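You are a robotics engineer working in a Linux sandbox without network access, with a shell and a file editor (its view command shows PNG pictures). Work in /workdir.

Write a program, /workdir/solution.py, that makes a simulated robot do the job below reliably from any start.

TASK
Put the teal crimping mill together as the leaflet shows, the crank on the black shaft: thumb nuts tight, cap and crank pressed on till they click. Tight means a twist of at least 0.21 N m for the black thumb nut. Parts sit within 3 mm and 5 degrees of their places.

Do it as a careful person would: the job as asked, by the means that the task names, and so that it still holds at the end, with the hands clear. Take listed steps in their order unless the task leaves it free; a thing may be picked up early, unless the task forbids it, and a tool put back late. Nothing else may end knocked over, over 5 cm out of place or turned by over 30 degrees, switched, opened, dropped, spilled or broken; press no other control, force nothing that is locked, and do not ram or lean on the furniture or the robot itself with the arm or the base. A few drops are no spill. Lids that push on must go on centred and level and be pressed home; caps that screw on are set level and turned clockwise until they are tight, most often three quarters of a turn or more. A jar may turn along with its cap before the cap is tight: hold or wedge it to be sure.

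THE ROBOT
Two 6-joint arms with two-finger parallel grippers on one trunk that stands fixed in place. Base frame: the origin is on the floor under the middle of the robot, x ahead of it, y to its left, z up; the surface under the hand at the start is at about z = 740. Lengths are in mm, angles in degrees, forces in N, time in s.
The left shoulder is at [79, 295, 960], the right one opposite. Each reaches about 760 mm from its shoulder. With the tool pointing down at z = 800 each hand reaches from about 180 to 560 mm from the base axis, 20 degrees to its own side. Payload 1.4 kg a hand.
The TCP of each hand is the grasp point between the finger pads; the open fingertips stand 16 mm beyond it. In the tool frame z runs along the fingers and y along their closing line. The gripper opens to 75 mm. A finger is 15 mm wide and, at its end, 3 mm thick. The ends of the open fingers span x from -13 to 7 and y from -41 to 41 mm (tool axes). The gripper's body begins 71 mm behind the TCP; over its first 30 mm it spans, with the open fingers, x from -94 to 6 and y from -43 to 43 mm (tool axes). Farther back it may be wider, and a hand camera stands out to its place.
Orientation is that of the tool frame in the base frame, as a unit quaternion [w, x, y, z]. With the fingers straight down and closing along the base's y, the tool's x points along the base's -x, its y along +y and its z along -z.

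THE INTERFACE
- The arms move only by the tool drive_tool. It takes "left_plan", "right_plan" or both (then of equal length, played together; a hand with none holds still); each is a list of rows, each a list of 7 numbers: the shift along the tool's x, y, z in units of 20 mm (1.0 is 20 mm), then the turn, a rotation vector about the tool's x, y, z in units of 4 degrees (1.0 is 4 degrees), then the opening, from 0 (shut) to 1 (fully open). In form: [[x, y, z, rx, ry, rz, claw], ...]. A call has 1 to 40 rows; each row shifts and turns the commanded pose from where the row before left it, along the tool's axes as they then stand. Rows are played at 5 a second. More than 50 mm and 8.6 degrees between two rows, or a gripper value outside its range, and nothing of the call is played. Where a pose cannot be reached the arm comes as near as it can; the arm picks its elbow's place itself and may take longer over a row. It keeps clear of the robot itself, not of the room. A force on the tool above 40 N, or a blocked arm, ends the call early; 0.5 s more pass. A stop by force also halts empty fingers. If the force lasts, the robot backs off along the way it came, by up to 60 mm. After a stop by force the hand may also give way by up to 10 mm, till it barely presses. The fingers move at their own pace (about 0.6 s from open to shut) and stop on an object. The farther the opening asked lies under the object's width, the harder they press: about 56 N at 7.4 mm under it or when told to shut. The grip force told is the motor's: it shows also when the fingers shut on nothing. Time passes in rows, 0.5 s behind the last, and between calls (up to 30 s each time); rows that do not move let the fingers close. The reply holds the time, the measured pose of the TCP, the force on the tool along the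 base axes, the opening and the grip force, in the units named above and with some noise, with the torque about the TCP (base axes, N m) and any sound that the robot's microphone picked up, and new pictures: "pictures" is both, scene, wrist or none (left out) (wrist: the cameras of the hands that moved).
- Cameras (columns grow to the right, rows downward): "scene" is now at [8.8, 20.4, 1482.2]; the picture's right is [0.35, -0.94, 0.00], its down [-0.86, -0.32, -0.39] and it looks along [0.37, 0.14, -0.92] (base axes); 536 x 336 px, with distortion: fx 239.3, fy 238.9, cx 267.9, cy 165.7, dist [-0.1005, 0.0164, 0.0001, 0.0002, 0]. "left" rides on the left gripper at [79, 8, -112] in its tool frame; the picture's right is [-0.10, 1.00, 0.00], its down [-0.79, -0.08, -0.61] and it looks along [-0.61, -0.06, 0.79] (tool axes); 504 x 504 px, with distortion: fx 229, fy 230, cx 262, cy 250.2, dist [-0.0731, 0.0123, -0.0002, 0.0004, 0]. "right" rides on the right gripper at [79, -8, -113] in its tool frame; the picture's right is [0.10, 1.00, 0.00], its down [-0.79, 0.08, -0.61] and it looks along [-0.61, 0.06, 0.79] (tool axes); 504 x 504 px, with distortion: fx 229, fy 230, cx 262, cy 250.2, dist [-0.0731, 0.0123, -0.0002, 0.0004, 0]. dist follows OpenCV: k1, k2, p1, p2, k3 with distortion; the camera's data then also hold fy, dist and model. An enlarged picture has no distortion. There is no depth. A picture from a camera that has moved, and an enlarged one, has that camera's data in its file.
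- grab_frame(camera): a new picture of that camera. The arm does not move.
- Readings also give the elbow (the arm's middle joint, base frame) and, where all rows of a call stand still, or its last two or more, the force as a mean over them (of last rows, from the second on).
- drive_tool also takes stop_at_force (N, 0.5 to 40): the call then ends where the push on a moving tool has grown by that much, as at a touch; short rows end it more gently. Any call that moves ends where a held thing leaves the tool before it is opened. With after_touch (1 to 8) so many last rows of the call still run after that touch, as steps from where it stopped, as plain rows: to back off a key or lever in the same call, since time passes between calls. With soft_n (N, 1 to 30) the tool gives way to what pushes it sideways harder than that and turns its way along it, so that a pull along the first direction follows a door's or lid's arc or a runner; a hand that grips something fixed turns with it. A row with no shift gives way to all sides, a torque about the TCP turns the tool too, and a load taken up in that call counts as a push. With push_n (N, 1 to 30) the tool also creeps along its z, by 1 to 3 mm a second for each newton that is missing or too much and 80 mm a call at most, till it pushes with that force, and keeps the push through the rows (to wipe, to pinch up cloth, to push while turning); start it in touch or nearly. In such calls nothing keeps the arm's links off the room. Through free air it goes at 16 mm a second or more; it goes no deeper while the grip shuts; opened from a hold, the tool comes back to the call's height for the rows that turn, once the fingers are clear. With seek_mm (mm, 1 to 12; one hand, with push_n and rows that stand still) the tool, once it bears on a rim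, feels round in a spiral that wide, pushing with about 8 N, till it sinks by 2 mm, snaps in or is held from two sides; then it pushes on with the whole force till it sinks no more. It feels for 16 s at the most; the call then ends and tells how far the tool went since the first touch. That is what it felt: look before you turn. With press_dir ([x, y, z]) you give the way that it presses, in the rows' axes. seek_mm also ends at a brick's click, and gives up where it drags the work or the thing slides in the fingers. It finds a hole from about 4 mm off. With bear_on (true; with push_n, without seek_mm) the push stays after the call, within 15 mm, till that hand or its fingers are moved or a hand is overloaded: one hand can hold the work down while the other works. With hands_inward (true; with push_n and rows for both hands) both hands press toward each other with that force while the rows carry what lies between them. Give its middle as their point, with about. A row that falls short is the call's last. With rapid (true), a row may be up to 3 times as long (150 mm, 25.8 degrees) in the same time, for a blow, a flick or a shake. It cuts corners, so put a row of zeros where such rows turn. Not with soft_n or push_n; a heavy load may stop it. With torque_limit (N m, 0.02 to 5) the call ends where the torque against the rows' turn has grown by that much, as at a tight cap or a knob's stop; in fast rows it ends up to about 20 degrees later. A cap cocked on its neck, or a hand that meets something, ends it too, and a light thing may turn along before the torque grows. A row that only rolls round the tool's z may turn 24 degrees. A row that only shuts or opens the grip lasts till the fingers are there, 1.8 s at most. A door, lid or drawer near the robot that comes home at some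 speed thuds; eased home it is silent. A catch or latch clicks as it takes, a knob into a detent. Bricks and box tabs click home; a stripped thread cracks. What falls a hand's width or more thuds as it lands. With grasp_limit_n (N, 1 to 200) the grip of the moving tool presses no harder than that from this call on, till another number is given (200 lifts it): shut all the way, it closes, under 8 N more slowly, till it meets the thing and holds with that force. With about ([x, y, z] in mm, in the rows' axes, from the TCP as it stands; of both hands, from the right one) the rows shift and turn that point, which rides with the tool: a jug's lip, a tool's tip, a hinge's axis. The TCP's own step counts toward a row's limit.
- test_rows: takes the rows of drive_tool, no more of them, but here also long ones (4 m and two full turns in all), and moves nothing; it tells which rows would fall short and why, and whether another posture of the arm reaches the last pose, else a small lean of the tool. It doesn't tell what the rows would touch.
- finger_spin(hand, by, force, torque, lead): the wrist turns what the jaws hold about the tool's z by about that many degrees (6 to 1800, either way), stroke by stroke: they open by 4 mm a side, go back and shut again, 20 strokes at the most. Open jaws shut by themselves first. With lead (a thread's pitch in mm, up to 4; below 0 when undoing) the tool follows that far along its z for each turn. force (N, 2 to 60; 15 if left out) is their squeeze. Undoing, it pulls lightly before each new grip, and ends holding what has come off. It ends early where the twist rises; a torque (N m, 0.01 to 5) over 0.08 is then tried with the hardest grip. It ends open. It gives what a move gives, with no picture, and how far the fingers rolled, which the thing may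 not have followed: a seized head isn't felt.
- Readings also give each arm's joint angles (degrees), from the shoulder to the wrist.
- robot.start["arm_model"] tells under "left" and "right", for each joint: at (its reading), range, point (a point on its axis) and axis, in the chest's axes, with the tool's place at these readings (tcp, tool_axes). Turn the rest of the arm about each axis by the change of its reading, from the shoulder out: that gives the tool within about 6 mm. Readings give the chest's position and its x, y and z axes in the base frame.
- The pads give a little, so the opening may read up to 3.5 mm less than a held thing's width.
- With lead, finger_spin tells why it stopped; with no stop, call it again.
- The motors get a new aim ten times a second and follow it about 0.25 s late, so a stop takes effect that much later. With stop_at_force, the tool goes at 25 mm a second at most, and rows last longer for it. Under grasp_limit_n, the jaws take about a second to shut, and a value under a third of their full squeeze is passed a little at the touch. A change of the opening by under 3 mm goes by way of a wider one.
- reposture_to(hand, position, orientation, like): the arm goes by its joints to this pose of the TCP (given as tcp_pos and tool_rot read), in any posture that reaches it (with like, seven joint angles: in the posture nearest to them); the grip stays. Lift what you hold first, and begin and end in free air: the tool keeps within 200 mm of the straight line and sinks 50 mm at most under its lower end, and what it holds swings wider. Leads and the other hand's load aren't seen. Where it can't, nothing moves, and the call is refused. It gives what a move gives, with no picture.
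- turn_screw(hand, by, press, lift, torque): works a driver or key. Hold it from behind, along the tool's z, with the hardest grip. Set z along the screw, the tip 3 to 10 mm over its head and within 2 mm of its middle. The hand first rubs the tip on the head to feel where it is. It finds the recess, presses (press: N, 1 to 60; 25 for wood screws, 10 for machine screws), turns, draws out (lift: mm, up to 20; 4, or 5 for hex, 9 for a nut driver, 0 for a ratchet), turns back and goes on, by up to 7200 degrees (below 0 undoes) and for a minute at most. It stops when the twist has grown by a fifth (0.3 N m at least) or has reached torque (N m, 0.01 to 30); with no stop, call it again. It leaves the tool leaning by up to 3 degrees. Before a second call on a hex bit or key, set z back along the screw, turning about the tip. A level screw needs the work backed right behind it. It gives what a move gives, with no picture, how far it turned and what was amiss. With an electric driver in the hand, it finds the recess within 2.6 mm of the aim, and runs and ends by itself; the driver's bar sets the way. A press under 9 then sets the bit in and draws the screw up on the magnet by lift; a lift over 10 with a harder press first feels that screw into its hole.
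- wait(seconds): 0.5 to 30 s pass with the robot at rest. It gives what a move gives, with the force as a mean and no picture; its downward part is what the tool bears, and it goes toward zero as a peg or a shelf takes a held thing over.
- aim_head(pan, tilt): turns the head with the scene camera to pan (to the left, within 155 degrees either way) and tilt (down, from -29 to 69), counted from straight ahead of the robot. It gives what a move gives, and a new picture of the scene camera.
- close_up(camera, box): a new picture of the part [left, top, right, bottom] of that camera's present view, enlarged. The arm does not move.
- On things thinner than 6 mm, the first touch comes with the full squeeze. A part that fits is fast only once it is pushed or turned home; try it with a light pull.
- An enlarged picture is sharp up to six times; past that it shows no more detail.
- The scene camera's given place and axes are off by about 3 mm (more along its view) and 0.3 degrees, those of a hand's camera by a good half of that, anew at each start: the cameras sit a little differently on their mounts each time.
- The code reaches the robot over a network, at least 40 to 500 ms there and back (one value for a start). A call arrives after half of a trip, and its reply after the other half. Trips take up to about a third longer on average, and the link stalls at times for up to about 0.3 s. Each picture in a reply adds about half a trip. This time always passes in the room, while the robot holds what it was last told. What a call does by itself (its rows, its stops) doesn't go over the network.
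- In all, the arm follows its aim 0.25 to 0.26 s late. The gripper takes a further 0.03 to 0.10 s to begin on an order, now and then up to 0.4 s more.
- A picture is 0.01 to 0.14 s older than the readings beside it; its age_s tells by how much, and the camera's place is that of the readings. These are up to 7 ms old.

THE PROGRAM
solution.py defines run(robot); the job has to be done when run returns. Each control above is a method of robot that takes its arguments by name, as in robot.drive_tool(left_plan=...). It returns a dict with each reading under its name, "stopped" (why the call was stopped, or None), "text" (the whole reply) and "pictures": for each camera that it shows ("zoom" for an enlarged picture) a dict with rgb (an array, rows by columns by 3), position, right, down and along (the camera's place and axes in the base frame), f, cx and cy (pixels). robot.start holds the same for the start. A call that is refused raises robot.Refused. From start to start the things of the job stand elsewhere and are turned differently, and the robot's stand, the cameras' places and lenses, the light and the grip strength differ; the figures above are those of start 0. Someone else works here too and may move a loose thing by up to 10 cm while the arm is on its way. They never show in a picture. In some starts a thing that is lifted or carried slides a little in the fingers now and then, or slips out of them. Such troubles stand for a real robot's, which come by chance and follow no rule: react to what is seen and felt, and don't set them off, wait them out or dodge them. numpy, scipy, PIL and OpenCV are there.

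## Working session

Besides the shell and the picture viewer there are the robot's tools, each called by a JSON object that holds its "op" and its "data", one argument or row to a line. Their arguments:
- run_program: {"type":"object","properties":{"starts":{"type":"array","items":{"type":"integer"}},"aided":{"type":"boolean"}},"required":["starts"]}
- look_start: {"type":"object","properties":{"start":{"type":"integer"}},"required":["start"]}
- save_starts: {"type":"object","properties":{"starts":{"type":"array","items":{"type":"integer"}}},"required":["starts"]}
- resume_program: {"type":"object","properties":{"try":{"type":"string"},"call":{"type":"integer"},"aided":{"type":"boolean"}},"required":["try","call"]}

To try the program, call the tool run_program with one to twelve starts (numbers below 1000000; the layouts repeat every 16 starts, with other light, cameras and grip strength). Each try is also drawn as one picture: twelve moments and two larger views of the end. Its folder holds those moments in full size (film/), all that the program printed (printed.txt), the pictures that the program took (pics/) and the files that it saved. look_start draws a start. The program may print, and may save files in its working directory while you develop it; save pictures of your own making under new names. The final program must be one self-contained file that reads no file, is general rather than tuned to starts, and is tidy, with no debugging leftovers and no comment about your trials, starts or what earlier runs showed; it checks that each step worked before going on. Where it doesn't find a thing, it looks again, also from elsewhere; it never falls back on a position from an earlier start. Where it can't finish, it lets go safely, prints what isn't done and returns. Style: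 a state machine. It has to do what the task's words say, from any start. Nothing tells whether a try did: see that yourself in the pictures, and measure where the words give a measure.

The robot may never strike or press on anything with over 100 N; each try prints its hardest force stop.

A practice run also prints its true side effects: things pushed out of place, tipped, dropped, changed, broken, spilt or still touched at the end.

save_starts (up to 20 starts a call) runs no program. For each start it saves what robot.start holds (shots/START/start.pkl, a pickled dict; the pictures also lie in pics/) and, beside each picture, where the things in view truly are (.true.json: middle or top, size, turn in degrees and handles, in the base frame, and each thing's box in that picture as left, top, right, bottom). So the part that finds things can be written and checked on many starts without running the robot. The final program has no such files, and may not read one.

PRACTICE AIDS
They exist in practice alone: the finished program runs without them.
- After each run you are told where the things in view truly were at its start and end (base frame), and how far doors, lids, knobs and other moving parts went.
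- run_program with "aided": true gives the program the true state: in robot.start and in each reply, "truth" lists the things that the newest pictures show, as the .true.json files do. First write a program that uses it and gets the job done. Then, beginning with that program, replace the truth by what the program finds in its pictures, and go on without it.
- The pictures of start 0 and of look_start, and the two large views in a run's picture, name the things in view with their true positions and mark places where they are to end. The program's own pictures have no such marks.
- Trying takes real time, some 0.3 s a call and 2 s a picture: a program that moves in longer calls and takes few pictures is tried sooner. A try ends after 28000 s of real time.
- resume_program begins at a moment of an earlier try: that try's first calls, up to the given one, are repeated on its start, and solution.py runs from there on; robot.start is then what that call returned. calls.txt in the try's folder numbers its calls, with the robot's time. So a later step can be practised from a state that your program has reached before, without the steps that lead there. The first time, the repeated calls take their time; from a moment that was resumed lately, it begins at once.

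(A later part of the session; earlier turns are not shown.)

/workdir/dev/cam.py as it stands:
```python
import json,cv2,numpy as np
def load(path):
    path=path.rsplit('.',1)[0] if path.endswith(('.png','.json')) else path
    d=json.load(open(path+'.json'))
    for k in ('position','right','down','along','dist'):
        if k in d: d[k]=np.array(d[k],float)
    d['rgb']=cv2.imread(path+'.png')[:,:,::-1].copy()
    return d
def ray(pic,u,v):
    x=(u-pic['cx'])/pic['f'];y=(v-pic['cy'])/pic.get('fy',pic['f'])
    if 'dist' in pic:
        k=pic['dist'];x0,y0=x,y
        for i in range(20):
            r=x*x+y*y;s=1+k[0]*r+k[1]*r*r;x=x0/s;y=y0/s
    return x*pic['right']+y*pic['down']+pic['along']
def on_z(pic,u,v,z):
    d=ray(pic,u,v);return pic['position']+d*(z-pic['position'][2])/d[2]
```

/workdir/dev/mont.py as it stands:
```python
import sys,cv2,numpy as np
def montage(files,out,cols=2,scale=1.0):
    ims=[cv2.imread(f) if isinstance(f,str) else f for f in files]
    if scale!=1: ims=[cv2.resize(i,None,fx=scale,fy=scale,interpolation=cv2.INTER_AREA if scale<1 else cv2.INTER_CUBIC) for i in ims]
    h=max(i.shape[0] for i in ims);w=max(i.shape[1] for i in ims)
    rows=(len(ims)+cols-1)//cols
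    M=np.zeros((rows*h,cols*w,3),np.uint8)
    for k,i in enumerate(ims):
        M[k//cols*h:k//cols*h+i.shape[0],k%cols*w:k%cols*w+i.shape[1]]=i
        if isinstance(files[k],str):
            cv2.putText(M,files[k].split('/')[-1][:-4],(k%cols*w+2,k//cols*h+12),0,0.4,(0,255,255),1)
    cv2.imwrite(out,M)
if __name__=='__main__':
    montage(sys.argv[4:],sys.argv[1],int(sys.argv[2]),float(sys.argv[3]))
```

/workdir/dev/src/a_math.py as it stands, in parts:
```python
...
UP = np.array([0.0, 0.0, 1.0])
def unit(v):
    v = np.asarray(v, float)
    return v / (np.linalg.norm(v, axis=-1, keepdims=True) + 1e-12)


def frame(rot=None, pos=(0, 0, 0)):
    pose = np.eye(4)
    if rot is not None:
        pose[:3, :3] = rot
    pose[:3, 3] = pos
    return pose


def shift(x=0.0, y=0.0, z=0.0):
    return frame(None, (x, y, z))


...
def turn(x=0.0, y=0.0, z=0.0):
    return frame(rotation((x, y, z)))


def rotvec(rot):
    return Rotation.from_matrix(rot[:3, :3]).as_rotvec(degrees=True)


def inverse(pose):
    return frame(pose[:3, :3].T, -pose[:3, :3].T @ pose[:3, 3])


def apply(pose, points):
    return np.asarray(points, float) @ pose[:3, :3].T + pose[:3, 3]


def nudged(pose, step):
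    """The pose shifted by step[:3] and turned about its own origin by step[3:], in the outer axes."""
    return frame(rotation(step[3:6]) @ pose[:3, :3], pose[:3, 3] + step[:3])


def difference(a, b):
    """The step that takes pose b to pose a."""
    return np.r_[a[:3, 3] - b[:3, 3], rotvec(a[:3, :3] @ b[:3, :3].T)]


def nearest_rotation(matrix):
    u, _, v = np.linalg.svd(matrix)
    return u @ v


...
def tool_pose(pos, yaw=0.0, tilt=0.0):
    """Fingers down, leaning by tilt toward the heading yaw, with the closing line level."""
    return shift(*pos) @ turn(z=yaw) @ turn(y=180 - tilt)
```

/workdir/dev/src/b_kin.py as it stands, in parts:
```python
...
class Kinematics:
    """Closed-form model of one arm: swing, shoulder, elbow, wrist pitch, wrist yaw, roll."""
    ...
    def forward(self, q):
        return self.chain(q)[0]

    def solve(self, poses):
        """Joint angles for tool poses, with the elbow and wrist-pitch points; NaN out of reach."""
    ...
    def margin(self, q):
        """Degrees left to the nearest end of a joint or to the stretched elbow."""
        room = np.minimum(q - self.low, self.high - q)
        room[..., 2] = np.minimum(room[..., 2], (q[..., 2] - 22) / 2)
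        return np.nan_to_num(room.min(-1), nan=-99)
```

```bash
cd /workdir && cat > dev/base2.py <<'EOF'
import pickle,json
np.set_printoptions(precision=1,suppress=True,linewidth=170)
LOG=[]
def log(tag,r,**kw):
    d={k:v for k,v in r.items() if k not in('pictures',)}
    d['pics']={k:v for k,v in r.get('pictures',{}).items()}
    d['tag']=tag;d.update(kw);LOG.append(d)
def dump(): pickle.dump(LOG,open('log.pkl','wb'))
def rpose(r,h):
    q=r[h+'_tool_rot'];return frame(Rotation.from_quat([*q[1:],q[0]]).as_matrix(),r[h+'_tcp_pos'])
def pproj(pic,P):
    d=np.array(P)-pic['position'];x=d@pic['right']/(d@pic['along']);y=d@pic['down']/(d@pic['along'])
    k=pic['dist'];r=x*x+y*y;s=1+k[0]*r+k[1]*r*r
    return pic['cx']+pic['f']*x*s,pic['cy']+pic['fy']*y*s
AM=pickle.load(open('/workdir/shots/0/start.pkl','rb'))['arm_model']
class H:
    def __init__(s,robot,h):
        s.robot=robot;s.h=h;s.r=robot.start;s.T=rpose(s.r,h);s.claw=min(1,s.r[h+'_width']/75)
        s.k=Kinematics(AM[h],shift(0,0,960))
    def play(s,Ts,claw=None,**kw):
        if claw is not None: s.claw=claw
        rows=[]
        for T in Ts:
            d=inverse(s.T)@T;rows.append([*(d[:3,3]/20),*(rotvec(d)/4),s.claw]);s.T=T
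        while rows:
            s.r=s.robot.drive_tool(**{s.h+'_plan':rows[:40]},**kw);rows=rows[40:]
        t=[l for l in s.r['text'].split('\n') if not l.startswith(('left_','right_','chest','head','t:','pictures')) and 'joints allow' not in l]
        if t: print('  !',t)
        return s.r
    def go(s,T,claw=None,**kw):
        q0=s.k.solve(s.T)[0];q1=s.k.solve(T)[0]
        assert s.k.margin(q1)>3,q1
        for n in range(1,200):
            Ts=[s.k.forward(q0+(q1-q0)*i/n) for i in range(n+1)]
            D=[difference(a,b) for a,b in zip(Ts[1:],Ts)]
            if max(np.linalg.norm(d[:3]) for d in D)<40 and max(np.linalg.norm(d[3:]) for d in D)<8: break
        return s.play(Ts[1:-1]+[T],claw,**kw)
    def err(s): return difference(rpose(s.r,s.h),s.T)
EOF
cat dev/src/a_math.py dev/src/b_kin.py dev/base2.py > solution.py; cat >> solution.py <<'EOF'
def run(robot):
    log('start',robot.start)
    A={h:H(robot,h) for h in('left','right')}
    park=lambda h:tool_pose([200,520 if h=='left' else -520,1020],0,0)
    for h in A: A[h].go(park(h))
    for h,items in (('left',[('bush',[267,141,749],-40,35),('cap',[326,158,746],-30,35),('nut',[297,82,748],-50,35),('black',[397,342,808],10,35),('silver',[496,193,754],50,20)]),('right',[('gear',[205,-10,748],50,35),('crank',[255,-190,756],30,15),('bridge',[323,-151,762],-20,25)])):
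        a=A[h]
        for name,P,yaw,tilt in items:
            T=tool_pose(P,yaw,tilt)@shift(15,0,-55 if name!='black' else -110)
            if name=='silver':T=shift(0,0,30)@T
            try:
                a.go(shift(0,0,120)@T);r=a.go(T,pictures='wrist')
            except AssertionError as e: print(name,e);continue
            log(name+'_full',r)
            u,v=pproj(r['pictures'][h],P);w={'black':100,'silver':80,'crank':70,'bridge':130}.get(name,42)
            log(name,robot.close_up(camera=h,box=[u-w,v-w,u+w,v+w]))
            a.go(shift(0,0,150)@T)
        a.go(park(h))
    a=A['left']
    r=robot.aim_head(pan=0,tilt=55);pic=r['pictures']['scene']
    for name,T,c in(('top',tool_pose([380,0,1100],-60,70),1),('top',tool_pose([380,0,1100],-60,70),.2),('side',tool_pose([380,0,1100],-70,90)@turn(z=-50),.2),('side',tool_pose([380,0,1100],-70,90)@turn(z=50),.2)):
        try: r=a.go(T,c,pictures='wrist')
        except AssertionError as e: print(name,e);continue
        log('g_full',r)
        u,v=pproj(pic,apply(T,[0,0,-80]));log('g',robot.close_up(camera='scene',box=[u-96,v-60,u+96,v+60]))
    a.go(tool_pose([380,100,900],-40,20))
    print(a.err())
    for i in range(2): a.r=robot.wait(seconds=1);print('wait',a.err())
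    for d in [(1,0,0)]*4+[(-1,0,0)]*4+[(0,1,0)]*3+[(0,-3,0),(0,3,0),(0,0,-1),(0,0,-1),(0,0,-1),(0,0,3),(0,0,-10)]:
        r=a.play([shift(*d)@a.T]);print(d,np.array(r['left_tcp_pos'])-[380,100,900],a.err(),r['left_wrist_force'])
    dump()
EOF
```

```text
(no output)
```

{"op": "run_program", "data": {
  "starts": [0]
}}

```text
start 0: the program ran to its end; ended at 90 s after 66 calls; force stops 0; side effects: none; picture: runs/008_start0/film.png
truly, at the start (base frame, mm): brass bush middle [267.0, 141.0, 749.0], turned -162.0 degrees; silver shafted roller middle [496.0, 193.0, 754.0], turned -16.0 degrees; nylon gear middle [205.0, -10.0, 748.0], turned -87.0 degrees; brass bush middle [459.0, 68.0, 749.0], turned -110.0 degrees; black shafted roller middle [397.0, 342.0, 808.0], turned -91.0 degrees; nylon gear middle [499.0, 6.0, 748.0], turned -119.0 degrees; bridge bar middle [323.0, -151.0, 762.0], turned -118.0 degrees; black thumb nut middle [324.0, 348.0, 748.0], turned -80.0 degrees; black thumb nut middle [297.0, 82.0, 748.0], turned -90.0 degrees; red shaft cap middle [326.0, 158.0, 746.0], turned -87.0 degrees; red crank middle [255.0, -190.0, 756.0], turned 128.0 degrees; parts board middle [299.0, -139.0, 752.0], turned -118.0 degrees; roller block middle [397.0, 307.0, 753.0], turned -91.0 degrees; pink crepe daisy middle [363.0, 460.0, 781.0], turned -90.0 degrees; white crepe daisy middle [438.0, 460.0, 781.0], turned -90.0 degrees; stem block middle [398.0, 500.0, 757.0], turned -90.0 degrees
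truly, at the end (base frame, mm): brass bush middle [267.0, 141.0, 749.0], turned -162.0 degrees; silver shafted roller middle [496.0, 193.0, 754.0], turned -16.0 degrees; nylon gear middle [205.0, -10.0, 748.0], turned -87.0 degrees; brass bush middle [459.0, 68.0, 749.0], turned -110.0 degrees; black shafted roller middle [397.0, 342.0, 808.0], turned -91.0 degrees; nylon gear middle [499.0, 6.0, 748.0], turned -119.0 degrees; bridge bar middle [323.0, -151.0, 762.0], turned -118.0 degrees; black thumb nut middle [324.0, 348.0, 748.0], turned -80.0 degrees; black thumb nut middle [297.0, 82.0, 748.0], turned -90.0 degrees; red crank middle [255.0, -190.0, 756.0], turned 128.0 degrees; roller block middle [397.0, 307.0, 753.0], turned -91.0 degrees; leaflet middle [684.0, 58.0, 873.0], turned -79.0 degrees; parts board middle [299.0, -139.0, 752.0], turned -118.0 degrees; large petal middle [254.0, -410.0, 767.0], turned 0.0 degrees; large petal middle [384.0, -410.0, 767.0], turned 0.0 degrees; large petal middle [254.0, -480.0, 767.0], turned 0.0 degrees
  ! ["left hand out of reach, approached as far as the arm can: row 11 (row 11: the arm would meet the robot's body; short by 23.0 mm and 4.0 degrees)"]
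  ! ["left hand out of reach, approached as far as the arm can: row 4 (row 4: the arm would meet the robot's body; short by 27.0 mm and 0.0 degrees)"]
  ! ['left hand out of reach, approached as far as the arm can: row 4 (row 4: joint 4 at its end (1 is at the shoulder); short by 31.0 mm and 0.0 degrees)']
  ! ["right hand out of reach, approached as far as the arm can: row 1 (row 1: the arm would meet the robot's body; short by 6.0 mm and 0.0 degrees)"]
  ! ['right hand out of reach, approached as far as the arm can: row 4 (row 4: joint 4 at its end (1 is at the shoulder); short by 10.0 mm and 1.0 degrees)']
[26.1 16.2  0.4  2.  -0.1  2.2]
wait [26.1 16.1  0.4  2.  -0.1  2.2]
wait [26.2 16.1  0.4  2.  -0.1  2.2]
(1, 0, 0) [27.5 16.1 -0.9] [26.5 16.1 -0.9  2.1  0.3  2.3] [-2.8, 1.5, -1.0]
(1, 0, 0) [29.  16.5 -1. ] [27.  16.5 -1.   2.1  0.3  2.4] [-3.8, 2.7, -1.0]
(1, 0, 0) [30.1 16.4 -0.2] [27.1 16.4 -0.2  2.   0.2  2.4] [-1.2, 0.7, -0.2]
(1, 0, 0) [31.9 17.  -0.4] [27.9 17.  -0.4  2.   0.1  2.7] [-1.6, 0.9, -0.4]
(-1, 0, 0) [31.7 16.7 -0.3] [28.7 16.7 -0.3  2.   0.1  2.5] [-0.6, 0.6, -0.6]
(-1, 0, 0) [31.3 16.4 -0.2] [29.3 16.4 -0.2  2.   0.1  2.5] [0.6, -0.7, -0.7]
(-1, 0, 0) [30.5 16.5 -1. ] [29.5 16.5 -1.   2.1  0.3  2.5] [1.1, -0.1, 0.4]
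(-1, 0, 0) [28.9 16.8 -2.3] [28.9 16.8 -2.3  2.1  0.4  2.5] [0.9, -0.3, 0.1]
(0, 1, 0) [28.8 17.8 -2.6] [28.8 16.8 -2.6  2.2  0.5  2.6] [0.0, -0.2, 0.5]
(0, 1, 0) [28.7 18.2 -2.9] [28.7 16.2 -2.9  2.2  0.6  2.6] [0.4, 0.2, 0.6]
(0, 1, 0) [28.3 18.9 -3.4] [28.3 15.9 -3.4  2.2  0.6  2.6] [1.0, -1.5, 0.0]
(0, -3, 0) [27.8 17.6 -3.4] [27.8 17.6 -3.4  2.2  0.6  2.4] [-0.7, -0.3, -1.1]
(0, 3, 0) [27.9 19.  -3.2] [27.9 16.  -3.2  2.3  0.6  2.7] [2.1, -1.2, 0.1]
(0, 0, -1) [27.1 19.2 -4.3] [27.1 16.2 -3.3  2.3  0.7  2.7] [1.3, -0.1, 0.5]
(0, 0, -1) [27.3 19.9 -4.8] [27.3 16.9 -2.8  2.3  0.7  2.7] [0.2, -0.5, 0.6]
(0, 0, -1) [27.8 19.8 -5. ] [27.8 16.8 -2.   2.3  0.6  2.7] [1.0, -0.4, 1.5]
(0, 0, 3) [27.4 19.7 -4.7] [27.4 16.7 -4.7  2.3  0.7  2.7] [0.0, -0.1, -0.2]
(0, 0, -10) [28.5 19.4 -9.5] [28.5 16.4  0.5  2.   0.3  2.6] [0.0, -0.3, 0.3]
```

```bash
cd /workdir && d=$(ls -d runs/* | tail -1); head -8 $d/printed.txt; python3 dev/mont.py /tmp/m.png 4 0.75 $(ls $d/pics/*zoom.png | head -8);  python3 dev/mont.py /tmp/m2.png 2 1 $(ls $d/pics/*zoom.png | tail -n +9)
```

```text
  ! ["left hand out of reach, approached as far as the arm can: row 11 (row 11: the arm would meet the robot's body; short by 23.0 mm and 4.0 degrees)"]
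  ! ["left hand out of reach, approached as far as the arm can: row 4 (row 4: the arm would meet the robot's body; short by 27.0 mm and 0.0 degrees)"]
  ! ['left hand out of reach, approached as far as the arm can: row 4 (row 4: joint 4 at its end (1 is at the shoulder); short by 31.0 mm and 0.0 degrees)']
  ! ["right hand out of reach, approached as far as the arm can: row 1 (row 1: the arm would meet the robot's body; short by 6.0 mm and 0.0 degrees)"]
  ! ['right hand out of reach, approached as far as the arm can: row 4 (row 4: joint 4 at its end (1 is at the shoulder); short by 10.0 mm and 1.0 degrees)']
[26.1 16.2  0.4  2.  -0.1  2.2]
wait [26.1 16.1  0.4  2.  -0.1  2.2]
wait [26.2 16.1  0.4  2.  -0.1  2.2]
```

View /tmp/m.png

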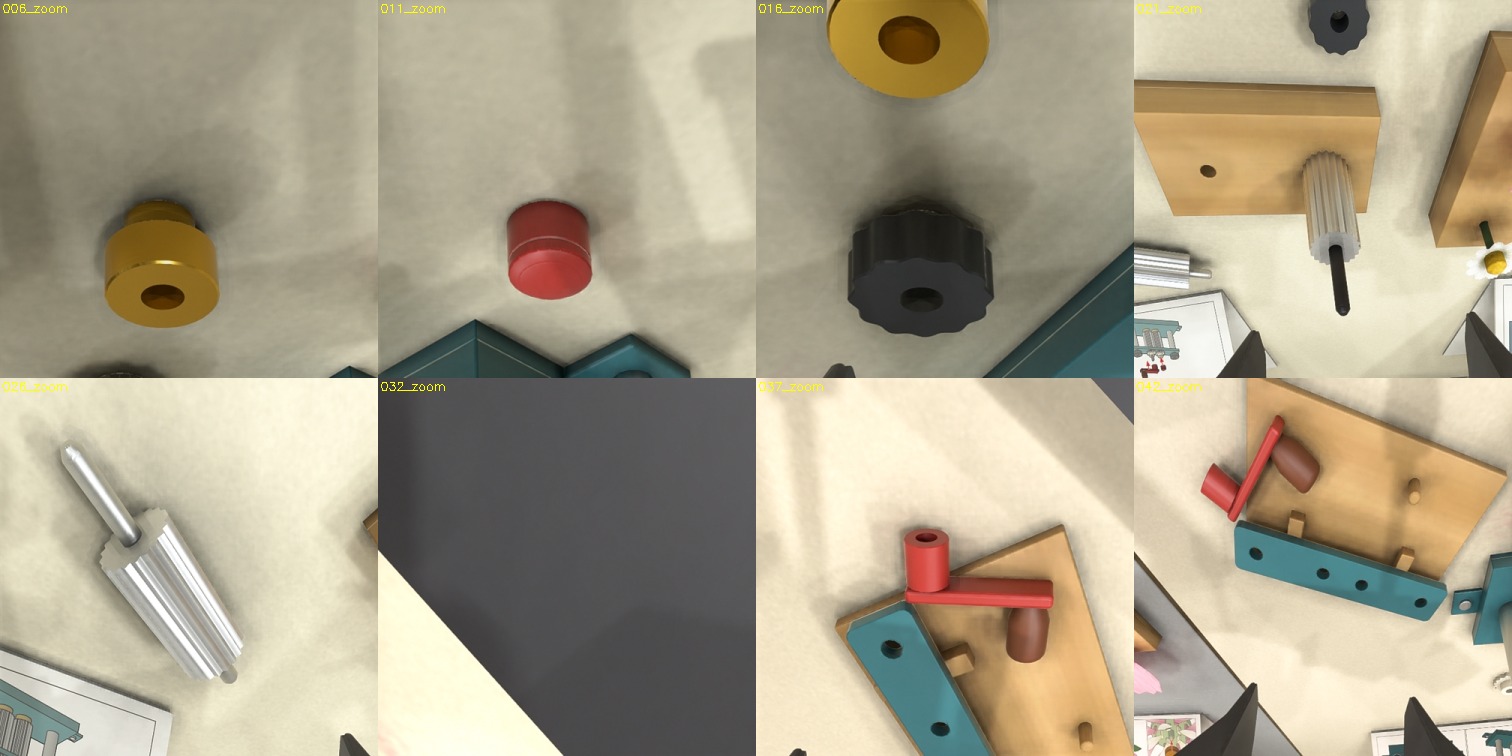

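View /tmp/m2.png

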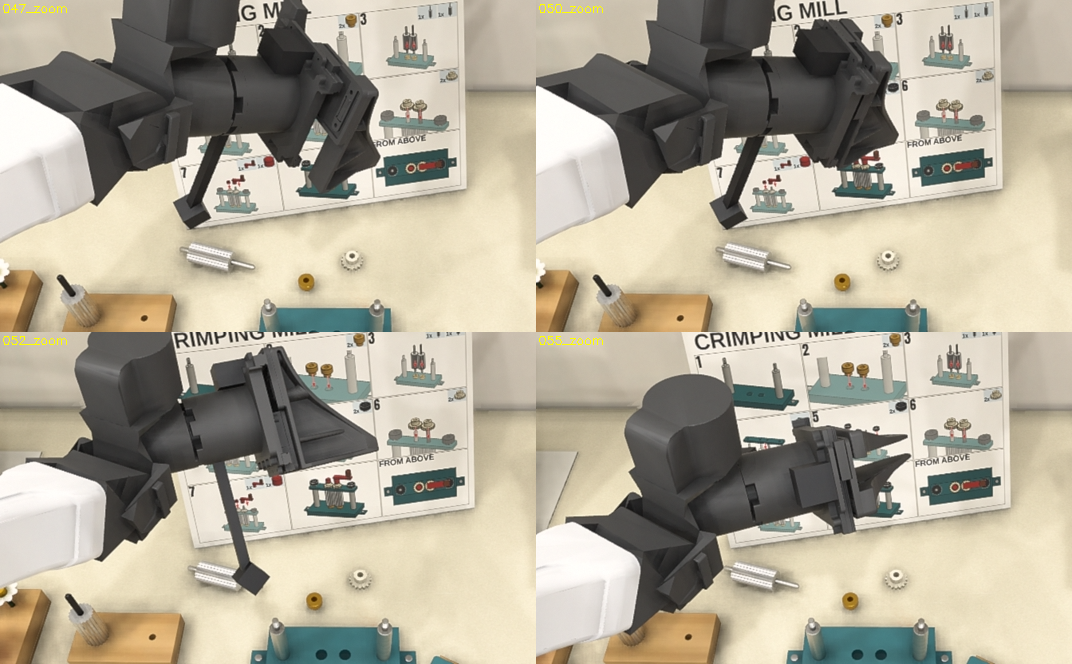

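```bash
cd /workdir && cat dev/src/a_math.py dev/src/b_kin.py dev/base2.py > /tmp/t.py; cat >> /tmp/t.py <<'EOF'
import sys;sys.path.insert(0,'/workdir/dev')
from mont import montage
from cam import ray
L=pickle.load(open('/workdir/runs/008_start0/log.pkl','rb'))
G=[e for e in L if e['tag']=='g'];F=[e for e in L if e['tag']=='g_full']
ims=[]
e=G[2];f=F[2];pic=e['pics']['zoom'];T=rpose(f,'left')
im=cv2.resize(pic['rgb'][:260,130:400,::-1],None,fx=3,fy=3,interpolation=cv2.INTER_CUBIC)
im=(255*(im/255.)**.6).astype(np.uint8)
def pr(P):
    d=apply(T,P)-pic['position'];z=d@pic['along']
    return tuple(np.int32([(pic['cx']+pic['f']*(d@pic['right'])/z-130+.5)*3,(pic['cy']+pic['f']*(d@pic['down'])/z+.5)*3]))
print(apply(inverse(T),pic['position']))
for x in range(-100,101,20):
    for z in range(-160,21,20): cv2.circle(im,pr([x,0,z]),2,(0,0,255) if x and z else (0,255,0),-1)
cv2.circle(im,pr([79,8,-112]),4,(255,0,255),-1)
ims.append(im)
for f in F[:2]:
    a=f['pics']['left']['rgb'][190:385,90:450,::-1];a=(255*(a/255.)**.6).astype(np.uint8);ims.append(cv2.resize(a,None,fx=2,fy=2,interpolation=cv2.INTER_CUBIC))
    print(f['left_width'])
cv2.imwrite('/tmp/m.png',np.hstack([ims[0],np.vstack(ims[1:])]))
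EOF
python3 /tmp/t.py
```

```text
[  13.8 -533.8 -155.3]
75.0
14.7
```

View /tmp/m.png

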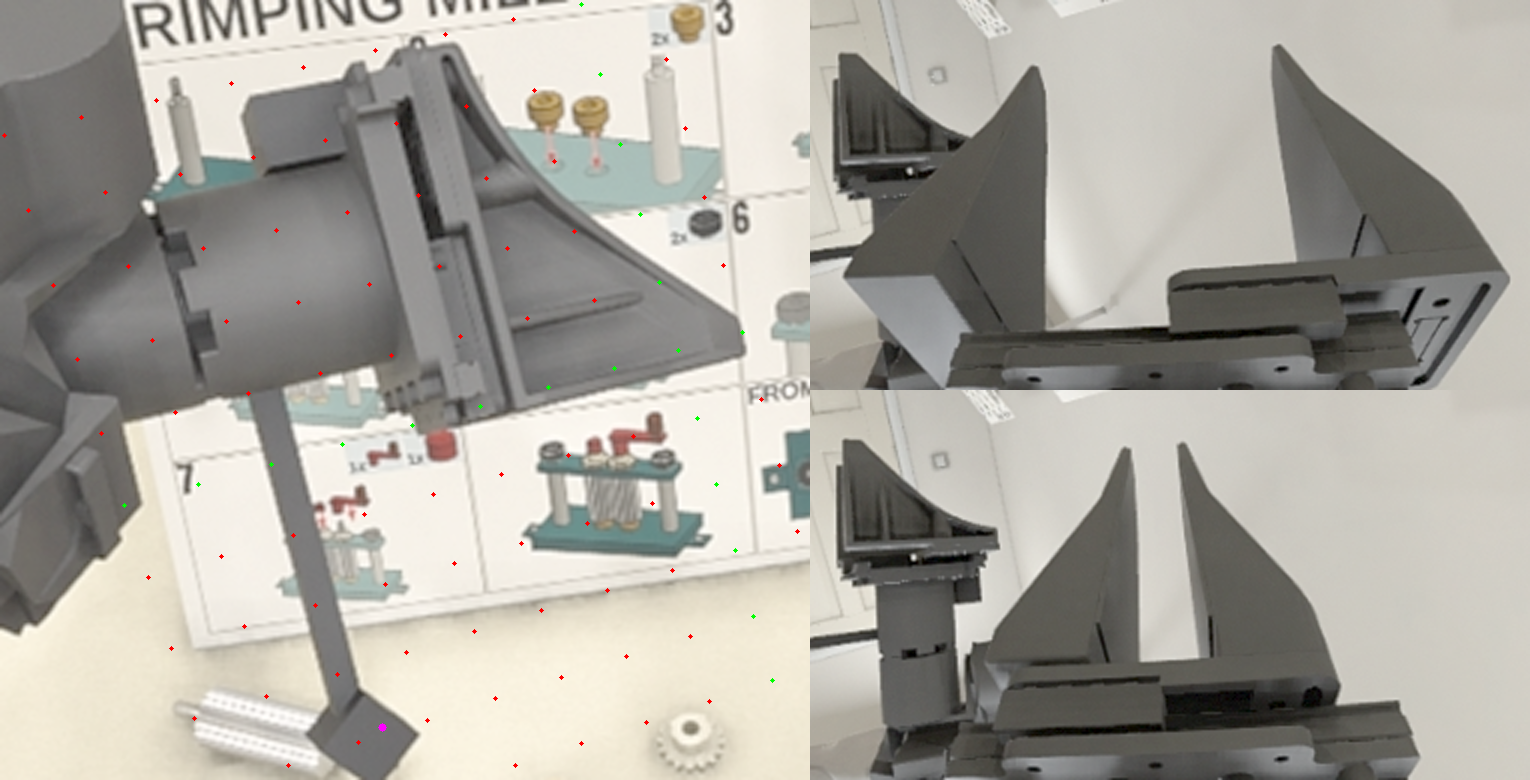

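```bash
cd /workdir
cat > dev/src/c_vision.py <<'EOF'
# ------------------------------------------------------------------ shapes

def segment(a, b, outward, count):
    """Rows of point, tangent and outward direction along a straight edge."""
    a, b = np.asarray(a, float), np.asarray(b, float)
    along = (np.arange(count) + 0.5)[:, None] / count
    return np.c_[a + (b - a) * along, np.tile(np.r_[unit(b - a), outward], (count, 1))]


def circle(centre, radius, count):
    turns = (np.arange(count) + 0.5) * 2 * np.pi / count
    out = np.c_[np.cos(turns), np.sin(turns), 0 * turns]
    return np.c_[np.asarray(centre) + radius * out, np.cross(UP, out), out]


class Drum:
    """An upright cylinder or blunt cone; slack tells how far its true outline strays, in mm."""

    def __init__(self, paint, radius, low, high, at=(0, 0), top=None, slack=0.0, rims=(True, True)):
        self.paint, self.low, self.high, self.slack, self.rims = paint, low, high, slack, rims
        self.radii = (radius, radius if top is None else top)
        self.at = np.array(at, float)

    def edges(self, eye):
        rows = []
        toward = eye[:2] - self.at
        for radius, z, shown in zip(self.radii, (self.low, self.high), self.rims):
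            if shown:
                rows.append(circle([*self.at, z], radius, int(12 + 1.4 * radius)))
        spread = math.acos(min(1, np.mean(self.radii) / np.linalg.norm(toward)))
        for side in (-1, 1):
            bearing = math.atan2(toward[1], toward[0]) + side * spread
            out = np.array([math.cos(bearing), math.sin(bearing), 0])
            ends = [np.r_[self.at, z] + out * r for r, z in zip(self.radii, (self.low, self.high))]
            rows.append(segment(*ends, out, int(2 + (self.high - self.low) / 5)))
        return np.vstack(rows)

    def hides(self, points, eye):
        ray, start = eye - points, points[:, :2] - self.at
        a, b = (ray[:, :2] ** 2).sum(1) + 1e-12, (start * ray[:, :2]).sum(1)
        root = b * b - a * ((start ** 2).sum(1) - (min(self.radii) - 0.1) ** 2)
        half = np.sqrt(np.maximum(root, 0))
        lid = (np.array([[self.low + 0.1], [self.high - 0.1]]) - points[:, 2]) / (ray[:, 2] + 1e-9)
        enter = np.maximum(np.maximum((-b - half) / a, lid.min(0)), 0)
        return (root > 0) & (enter < np.minimum(np.minimum((half - b) / a, lid.max(0)), 1))

    def distance(self, points):
        side = np.linalg.norm(points[..., :2] - self.at, axis=-1) - max(self.radii) - self.slack
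        lid = np.maximum(self.low - points[..., 2], points[..., 2] - self.high)
        return np.minimum(np.maximum(side, lid), 0) + np.hypot(np.maximum(side, 0), np.maximum(lid, 0))


class Bore:
    """The rim of a hole in a face that looks up (facing 1) or down (facing -1)."""

    slack = 0.0

    def __init__(self, paint, radius, z, at=(0, 0), facing=1):
        self.paint, self.radius, self.centre, self.facing = paint, radius, np.r_[at, z], facing

    def edges(self, eye):
        rows = circle(self.centre, self.radius, int(12 + 1.4 * self.radius))
        rows[:, 6:] *= -1
        return rows if (eye[2] - self.centre[2]) * self.facing > 0 else rows[:0]

    def hides(self, points, eye):
        return np.zeros(len(points), bool)

    def distance(self, points):
        return np.full(points.shape[:-1], np.inf)


class Convex:
    """The points that lie behind every one of the planes; used to tell what is hidden."""

    def __init__(self, normals, offsets):
        self.normals, self.offsets = np.asarray(normals, float), np.asarray(offsets, float)

    def hides(self, points, eye):
        depth = self.offsets - 0.1 - points @ self.normals.T
        rate = (eye - points) @ self.normals.T + 1e-9
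        enter = np.where(rate < 0, depth / rate, 0).max(1)
        return np.maximum(enter, 0) < np.where(rate > 0, depth / rate, 1).min(1)


class Block(Convex):
    """A box; its edges are left out within trim of the corners."""

    def __init__(self, paint, low, high, trim=1.0, slack=0.0):
        self.paint, self.trim, self.slack = paint, trim, slack
        self.low, self.high = np.array(low, float), np.array(high, float)
        super().__init__(np.r_[np.eye(3), -np.eye(3)], np.r_[self.high, -self.low])

    def edges(self, eye):
        rows, middle, half = [], (self.low + self.high) / 2, (self.high - self.low) / 2
        for axis in np.flatnonzero(half > self.trim + 2):
            for signs in ((1, 1), (1, -1), (-1, 1), (-1, -1)):
                out = np.insert(np.array(signs, float), axis, 0)
                reach = np.eye(3)[axis] * (half[axis] - self.trim)
                centre = middle + out * half
                rows.append(segment(centre - reach, centre + reach, unit(out), int(2 + half[axis] / 4)))
        return np.vstack(rows)

    def distance(self, points):
        gap = np.maximum(self.low - points, points - self.high)
        return np.minimum(gap.max(-1), 0) + np.linalg.norm(np.maximum(gap, 0), axis=-1)


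def hidden(bodies, points, eye):
    """Which points the (solids, pose) bodies hide from the eye."""
    result = np.zeros(len(points), bool)
    for solids, pose in bodies:
        back = inverse(pose)
        local, local_eye = apply(back, points), apply(back, eye)
        for solid in solids:
            result |= solid.hides(local, local_eye)
    return result


# ------------------------------------------------------------------ vision

def ramp(value, zero, one):
    return np.clip((value - zero) / (one - zero), 0, 1)


def paint_map(rgb, paint):
    """How well each colour suits the paint, from 0 to 1."""
    r, g, b = rgb[..., 0] + 3.0, rgb[..., 1] + 3.0, rgb[..., 2] + 3.0
    bright = np.maximum(np.maximum(r, g), b)
    grey = np.minimum(np.minimum(r, g), b) / bright
    if paint == "teal":
        return ramp(np.minimum(g, b) / r, 1.1, 1.35) * ramp(g / b, 0.65, 0.8)
    if paint == "brass":
        return ramp(b / g, 0.55, 0.4) * ramp(g / r, 0.5, 0.6) * ramp(g / r, 1.05, 0.95)
    if paint == "red":
        return ramp(g / r, 0.58, 0.45) * ramp(b / g, 1.6, 1.3) * ramp(b / g, 0.5, 0.65)
    if paint == "brown":
        return ramp(g / r, 0.8, 0.65) * ramp(b / g, 1.4, 1.15) * ramp(b / g, 0.5, 0.65)
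    if paint == "wood":
        return ramp(b / r, 0.68, 0.56) * ramp(g / r, 0.55, 0.64) * ramp(g / r, 0.95, 0.87)
    if paint == "black":
        return ramp(bright, 105, 70) * ramp(grey, 0.5, 0.7)
    return ramp(bright, 35, 60) * ramp(grey, 0.45, 0.6)


class View:
    """A picture with its lens, the place of its camera and what stands in front of the scene."""

    def __init__(self, picture, correction=None, screens=()):
        self.rgb = picture["rgb"].astype(np.float32)
        self.size = np.array(self.rgb.shape[1::-1])
        self.focal = np.array([picture["f"], picture.get("fy", picture["f"])])
        self.centre = np.array([picture["cx"], picture["cy"]])
        self.dist = np.array(picture.get("dist", np.zeros(5)), float)
        axes = np.array([picture["right"], picture["down"], picture["along"]]).T
        self.pose = frame(nearest_rotation(axes), picture["position"])
        if correction is not None:
            self.pose = correction @ self.pose
        self.screens = list(screens)
        self.blurs = {}

    @property
    def eye(self):
        return self.pose[:3, 3]

    def project(self, points):
        local = apply(inverse(self.pose), points)
        depth = np.maximum(local[..., 2], 1e-3)
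        x, y = local[..., 0] / depth, local[..., 1] / depth
        r, k = np.minimum(x * x + y * y, 4), self.dist
        gain = 1 + r * (k[0] + r * k[1])
        return np.stack([x * gain + 2 * k[2] * x * y + k[3] * (r + 2 * x * x),
                         y * gain + 2 * k[3] * x * y + k[2] * (r + 2 * y * y)], -1) * self.focal + self.centre

    def inside(self, pixels, border=2):
        return ((pixels > border) & (pixels < self.size - 1 - border)).all(-1)

    def sample(self, pixels, blur=0.6):
        blur = round(2 ** (round(2 * math.log2(max(blur, 0.5))) / 2), 2)
        if blur not in self.blurs:
            self.blurs[blur] = cv2.GaussianBlur(self.rgb, (0, 0), blur)
        return cv2.remap(self.blurs[blur], pixels.astype(np.float32), None, cv2.INTER_LINEAR,
                         borderMode=cv2.BORDER_REPLICATE)


def contrast(a, b):
    """Strength of the edge between two colours, from 0 to 1."""
    step = a - b
    strength = np.sqrt(np.einsum("...i,...i", step, step)) / ((a + b) @ np.full(3, 1 / 6, np.float32) + 25)
    return strength / (strength + 0.3)


class Outline:
    """The visible edge points of a body in a view, and how they move with a small step of the body."""

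    def __init__(self, view, solids, pose, others):
        eye = apply(inverse(pose), view.eye)
        rows = [solid.edges(eye) for solid in solids]
        owner = np.concatenate([np.full(len(r), i) for i, r in enumerate(rows)])
        rows = np.vstack(rows)
        points = apply(pose, rows[:, :3])
        keep = view.inside(view.project(points))
        keep &= ~hidden([(solids, pose), *others, *view.screens], points, view.eye)
        rows, owner, points = rows[keep], owner[keep], points[keep]
        self.count, self.owner, self.points = len(rows), owner, points
        self.pixels = view.project(points)
        lever = points - pose[:3, 3]
        moves = [np.tile(e, (self.count, 1)) for e in np.eye(3)]
        moves += [np.cross(e, lever) * math.radians(1) for e in np.eye(3)]
        self.motion = np.stack([(view.project(points + 0.1 * m) - self.pixels) * 10 for m in moves], -1)
        tangent = unit(np.einsum("nij,nj->ni", self.motion[..., :3], rows[:, 3:6] @ pose[:3, :3].T))
        outward = np.einsum("nij,nj->ni", self.motion[..., :3], rows[:, 6:] @ pose[:3, :3].T)
        self.tangent = tangent
        self.normal = tangent[:, ::-1] * [1, -1]
        self.normal *= np.where((self.normal * outward).sum(1) < 0, -1, 1)[:, None]
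        self.slope = np.einsum("ni,nij->nj", self.normal, self.motion)
        self.scale = view.focal[0] / np.linalg.norm(points - view.eye, axis=1)
        self.slack = np.array([solids[i].slack for i in owner]) * self.scale
        self.paints = np.array([solids[i].paint for i in owner])

    def suits(self, colours):
        """Weight of edge points, by the colour found just inside them."""
        weight = np.empty(colours.shape[:-1], np.float32)
        for paint in set(self.paints):
            weight[..., self.paints == paint] = paint_map(colours[..., self.paints == paint, :], paint)
        return 0.15 + 0.85 * weight

    def scores(self, view, steps, reach):
        """Mean edge evidence along the outline for each of the steps."""
        pixels = self.pixels + (steps @ self.motion.reshape(-1, 6).T).reshape(len(steps), -1, 2)
        offset = self.normal * np.hypot(reach, self.slack)[:, None]
        inner, outer = view.sample(pixels - offset, reach / 2), view.sample(pixels + offset, reach / 2)
        return (contrast(inner, outer) * self.suits(inner)).mean(1)

    def snap(self, view, reach):
        """Offset of the nearest clear edge along each normal, in pixels, and its strength."""
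        span = reach + self.slack.max(initial=0)
        offsets = np.arange(-math.ceil(span) - 2, math.ceil(span) + 2.1, 0.5)
        pixels = self.pixels + offsets[:, None, None] * self.normal
        profile = sum(view.sample(pixels + k * self.tangent) for k in (-1, 0, 1)) / 3
        gradient = np.linalg.norm(profile[3:-1] - profile[1:-3], axis=-1)
        strength = contrast(profile[:-4], profile[4:]) * self.suits(profile[:-4])
        peak = (gradient[1:-1] >= gradient[2:]) & (gradient[1:-1] >= gradient[:-2])
        near = np.exp(-0.5 * (offsets[3:-3, None] / (reach + self.slack)) ** 2)
        best, index = np.argmax(strength[1:-1] * peak * near, 0) + 1, np.arange(self.count)
        a, b, c = (gradient[best + k, index] for k in (-1, 0, 1))
        fine = np.clip(0.25 * (a - c) / (a - 2 * b + c - 1e-6), -0.25, 0.25)
        return offsets[2:-2][best] + fine, strength[best, index] * peak[best - 1, index]


class Fit:
    """Where a body was seen: pose, what the pictures tell about it, and the share of edges found."""

    def __init__(self, pose, information=None, support=0.0, count=0):
        self.pose, self.support, self.count = pose, support, count
        self.information = np.zeros((6, 6)) if information is None else information


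def spread(*sigmas):
    """Prior of a pose as a matrix whose columns are steps of one standard deviation."""
    return np.diag(np.array(sigmas, float))


def search(view, solids, pose, prior, others, tries):
    """Coarse to fine random search for the step within the prior that lays the outline on edges."""
    random = np.random.default_rng(1)
    size = prior.shape[1]
    mean, root = np.zeros(size), np.eye(size) * 1.3
    for stage in range(9):
        outline = Outline(view, solids, nudged(pose, prior @ mean), others)
        if outline.count < 8:
            break
        stray = math.sqrt(((outline.slope @ prior @ root) ** 2).sum(1).mean())
        if stray < 0.7:
            break
        count = tries if stage == 0 else tries // 3
        draws = random.standard_normal((count, size)) @ root.T
        draws[0] = 0
        reach = np.clip(0.35 * stray, 1.2, max(1.2, 3 * np.median(outline.scale)))
        score = outline.scores(view, draws @ prior.T, reach) - 0.002 * ((mean + draws) ** 2).sum(1)
        best = draws[np.argsort(-score)[:4 + 3 * size]]
        weight = np.log(len(best) + 0.5) - np.log(np.arange(len(best)) + 1)
        weight /= weight.sum()
        middle = weight @ best
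        scatter = (best - middle).T * weight @ (best - middle)
        mean, root = mean + middle, np.linalg.cholesky(1.2 * scatter + 0.1 * root @ root.T)
    return mean


def align(views, solids, pose, prior, others=(), tries=1200):
    """Fit a body's outline to the edges in the views, starting from a pose with a prior."""
    state = search(views[0], solids, pose, prior, others, tries) if tries else np.zeros(prior.shape[1])
    for reach in (3.0, 2.5, 2.0, 1.5, 1.5):
        slopes, offsets, noises, strengths = [], [], [], []
        for view in views:
            outline = Outline(view, solids, nudged(pose, prior @ state), others)
            if outline.count >= 4:
                offset, strength = outline.snap(view, reach)
                slopes.append(outline.slope)
                offsets.append(offset)
                strengths.append(strength)
                noises.append(np.hypot(np.hypot(reach / 4, 0.05 * outline.scale), 0.7 * outline.slack))
        if not slopes:
            return Fit(pose)
        slope, offset, noise, strength = (np.concatenate(v) for v in (slopes, offsets, noises, strengths))
        step, design = np.zeros(len(state)), slope @ prior
        for _ in range(4):
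            miss = (offset - design @ step) / noise
            weight = 0.25 * ramp(strength, 0.08, 0.4) / noise ** 2 / (1 + miss ** 2 / 2)
            step = np.linalg.solve(design.T * weight @ design + np.eye(len(state)),
                                   design.T @ (weight * offset) - state)
        state = state + step
    found = (np.abs(miss) < 2) & (strength > 0.15)
    return Fit(nudged(pose, prior @ state), slope.T * weight @ slope, found.mean(), len(found))


EOF
cat > dev/dbg.py <<'EOF'
import sys,pickle,json,glob,time
sys.path.insert(0,'/workdir/dev')
from mont import montage
np.set_printoptions(precision=2,suppress=True,linewidth=170)
def overlay(view,bodies,others=(),sc=1,crop=None):
    im=cv2.resize(view.rgb[:,:,::-1].astype(np.uint8),None,fx=sc,fy=sc,interpolation=cv2.INTER_CUBIC);U=[]
    for i,(s,p) in enumerate(bodies):
        o=Outline(view,s,p,list(others))
        for u in o.pixels: cv2.circle(im,tuple(np.int32(((u+.5)*sc-.5)*16)),20,[(255,0,255),(0,255,0),(255,255,0)][i%3],-1,cv2.LINE_AA,4);U.append((u+.5)*sc)
    if crop and U:
        U=np.array(U);c=(U.min(0)+U.max(0))/2;w=max(40,(U.max(0)-U.min(0)).max()/2*1.25)
        im=cv2.warpAffine(im,np.array([[crop/2/w,0,crop/2-c[0]*crop/2/w],[0,crop/2/w,crop/2-c[1]*crop/2/w]]),(crop,crop),flags=cv2.INTER_CUBIC)
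    return im
def rpose(r,h):
    q=r[h+'_tool_rot'];return frame(Rotation.from_quat([*q[1:],q[0]]).as_matrix(),r[h+'_tcp_pos'])
def loadpic(path):
    import cam;return cam.load(path)
EOF
cat dev/src/a_math.py dev/src/b_kin.py dev/src/c_vision.py dev/dbg.py > /tmp/t.py; cat >> /tmp/t.py <<'EOF'
MILL=[Block('teal',(-40,-85,0),(40,85,16.3))]
for s in(1,-1):
    MILL+=[Bore('teal',7.5,16.3,(0,15*s)),Drum('steel',8.9,16.3,88,(0,64*s),rims=(0,1)),Drum('steel',3.9,88,107.5,(0,64*s),rims=(0,1))]
L=pickle.load(open('/workdir/runs/007_start0/log.pkl','rb'))
M=shift(377.5,40,740);out=[];ims=[]
for e in L[2:]:
    h=e['tag'];v=View(e['pics'][h]);T=rpose(e,h)
    if not v.inside(v.project(apply(M,[[0,-60,16],[0,60,16]])),10).all(): continue
    v.screens=[([Block('black',(-100,-70,-200),(7,70,-50))],T)]
    pr=spread(8,8,8,0,0,0)
    lever=M[:3,3]-T[:3,3]
    for k in range(3): pr[3+k,3+k]=3;pr[:3,3+k]=np.cross(np.eye(3)[k],lever)*np.radians(3)
    t=time.time();f=align([v],MILL,M,pr,tries=3000);t=time.time()-t
    true=M@inverse(f.pose)@T
    print(h,e['k'],'%.2f'%f.support,f.count,difference(true,T),'%.1fs'%t,np.sqrt(np.diag(np.linalg.inv(f.information))))
    out.append((h,e['k'],true,f));ims.append(overlay(v,[(MILL,f.pose)],sc=2,crop=300))
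pickle.dump([(h,k,t,f.pose,f.information,f.support) for h,k,t,f in out],open('/tmp/pnp.pkl','wb'))
montage(ims[:10],'/tmp/m.png',5)
EOF
python3 /tmp/t.py
```

```text
left 0 0.83 271 [ 3.75  6.85 -2.31  2.32  2.08 -2.44] 0.8s [0.12 0.16 0.32 0.14 0.1  0.08]
left 1 0.86 269 [ 2.98  8.63 -0.96  2.64  2.56 -2.33] 0.5s [0.1  0.13 0.23 0.13 0.08 0.07]
left 2 0.82 269 [ 4.41  7.11 -3.15  2.28  2.02 -2.4 ] 0.5s [0.12 0.15 0.34 0.14 0.09 0.08]
left 3 0.77 273 [ 6.02  8.36 -1.34  3.02  1.88 -2.28] 0.5s [0.12 0.16 0.31 0.13 0.1  0.08]
left 4 0.77 273 [ 7.99  6.53 -2.61  3.06  1.55 -2.47] 0.5s [0.12 0.15 0.3  0.11 0.1  0.07]
left 5 0.73 296 [ 4.8   6.2  -3.21  3.17  1.17 -2.15] 0.5s [0.13 0.15 0.28 0.13 0.12 0.1 ]
left 6 0.75 273 [ 5.9   4.76 -2.16  3.18  1.45 -3.17] 0.5s [0.12 0.15 0.3  0.11 0.1  0.07]
left 7 0.72 243 [ 0.53  6.8  -3.76  2.7   1.64 -2.89] 0.5s [0.1  0.15 0.25 0.14 0.07 0.04]
left 8 0.90 267 [ 6.76  2.    4.23  1.51  1.23 -2.96] 0.5s [0.1  0.13 0.25 0.12 0.08 0.06]
left 9 0.80 245 [ 0.11  7.98 -4.01  1.39  2.65 -2.92] 0.4s [0.11 0.13 0.26 0.12 0.09 0.06]
left 13 0.80 315 [10.1   1.41  5.94  2.69  2.53 -2.18] 0.5s [0.16 0.28 0.32 0.11 0.1  0.07]
left 14 0.80 296 [ 7.64 11.07 -4.98  3.62  1.53 -2.37] 0.5s [0.16 0.14 0.24 0.11 0.1  0.11]
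right 0 0.75 301 [ 1.12 -5.72 -0.54 -3.11 -0.06  2.29] 0.4s [0.14 0.15 0.3  0.13 0.1  0.08]
right 1 0.74 298 [ 0.55 -5.69  3.25 -3.45  0.06  2.35] 0.5s [0.14 0.15 0.24 0.12 0.1  0.09]
right 2 0.71 300 [-2.31 -8.81  0.86 -3.63  0.34  2.27] 0.5s [0.16 0.18 0.34 0.14 0.11 0.1 ]
right 3 0.75 318 [ 4.45 -8.3   2.77 -3.45 -0.55  2.03] 0.5s [0.16 0.16 0.36 0.1  0.12 0.09]
right 4 0.81 293 [ 7.78 -8.42  3.54 -3.37 -0.72  2.18] 0.5s [0.14 0.2  0.34 0.12 0.11 0.07]
right 5 0.61 302 [ 9.49 -4.58  5.   -3.32 -1.57  2.06] 0.5s [0.16 0.22 0.59 0.14 0.17 0.13]
right 6 0.81 293 [ 6.95 -5.41  3.7  -3.51 -0.89  3.03] 0.5s [0.14 0.19 0.34 0.13 0.11 0.07]
right 7 0.75 294 [ 2.65 -6.45  1.08 -3.22 -0.81  2.59] 0.4s [0.15 0.16 0.35 0.1  0.12 0.08]
right 8 0.79 315 [-1.41 -4.67  1.84 -3.64  0.28  2.7 ] 0.5s [0.14 0.15 0.25 0.1  0.1  0.08]
right 9 0.74 258 [-1.7  -3.5   0.43 -3.4   0.47  2.53] 0.5s [0.14 0.15 0.27 0.11 0.11 0.09]
right 13 0.80 271 [ 5.98 -2.91  6.18 -3.17 -1.01  1.9 ] 0.5s [0.18 0.55 0.41 0.14 0.14 0.08]
right 14 0.67 313 [  6.71 -10.87  -0.65  -3.55  -1.4    1.99] 0.5s [0.31 0.27 0.42 0.13 0.17 0.16]
```

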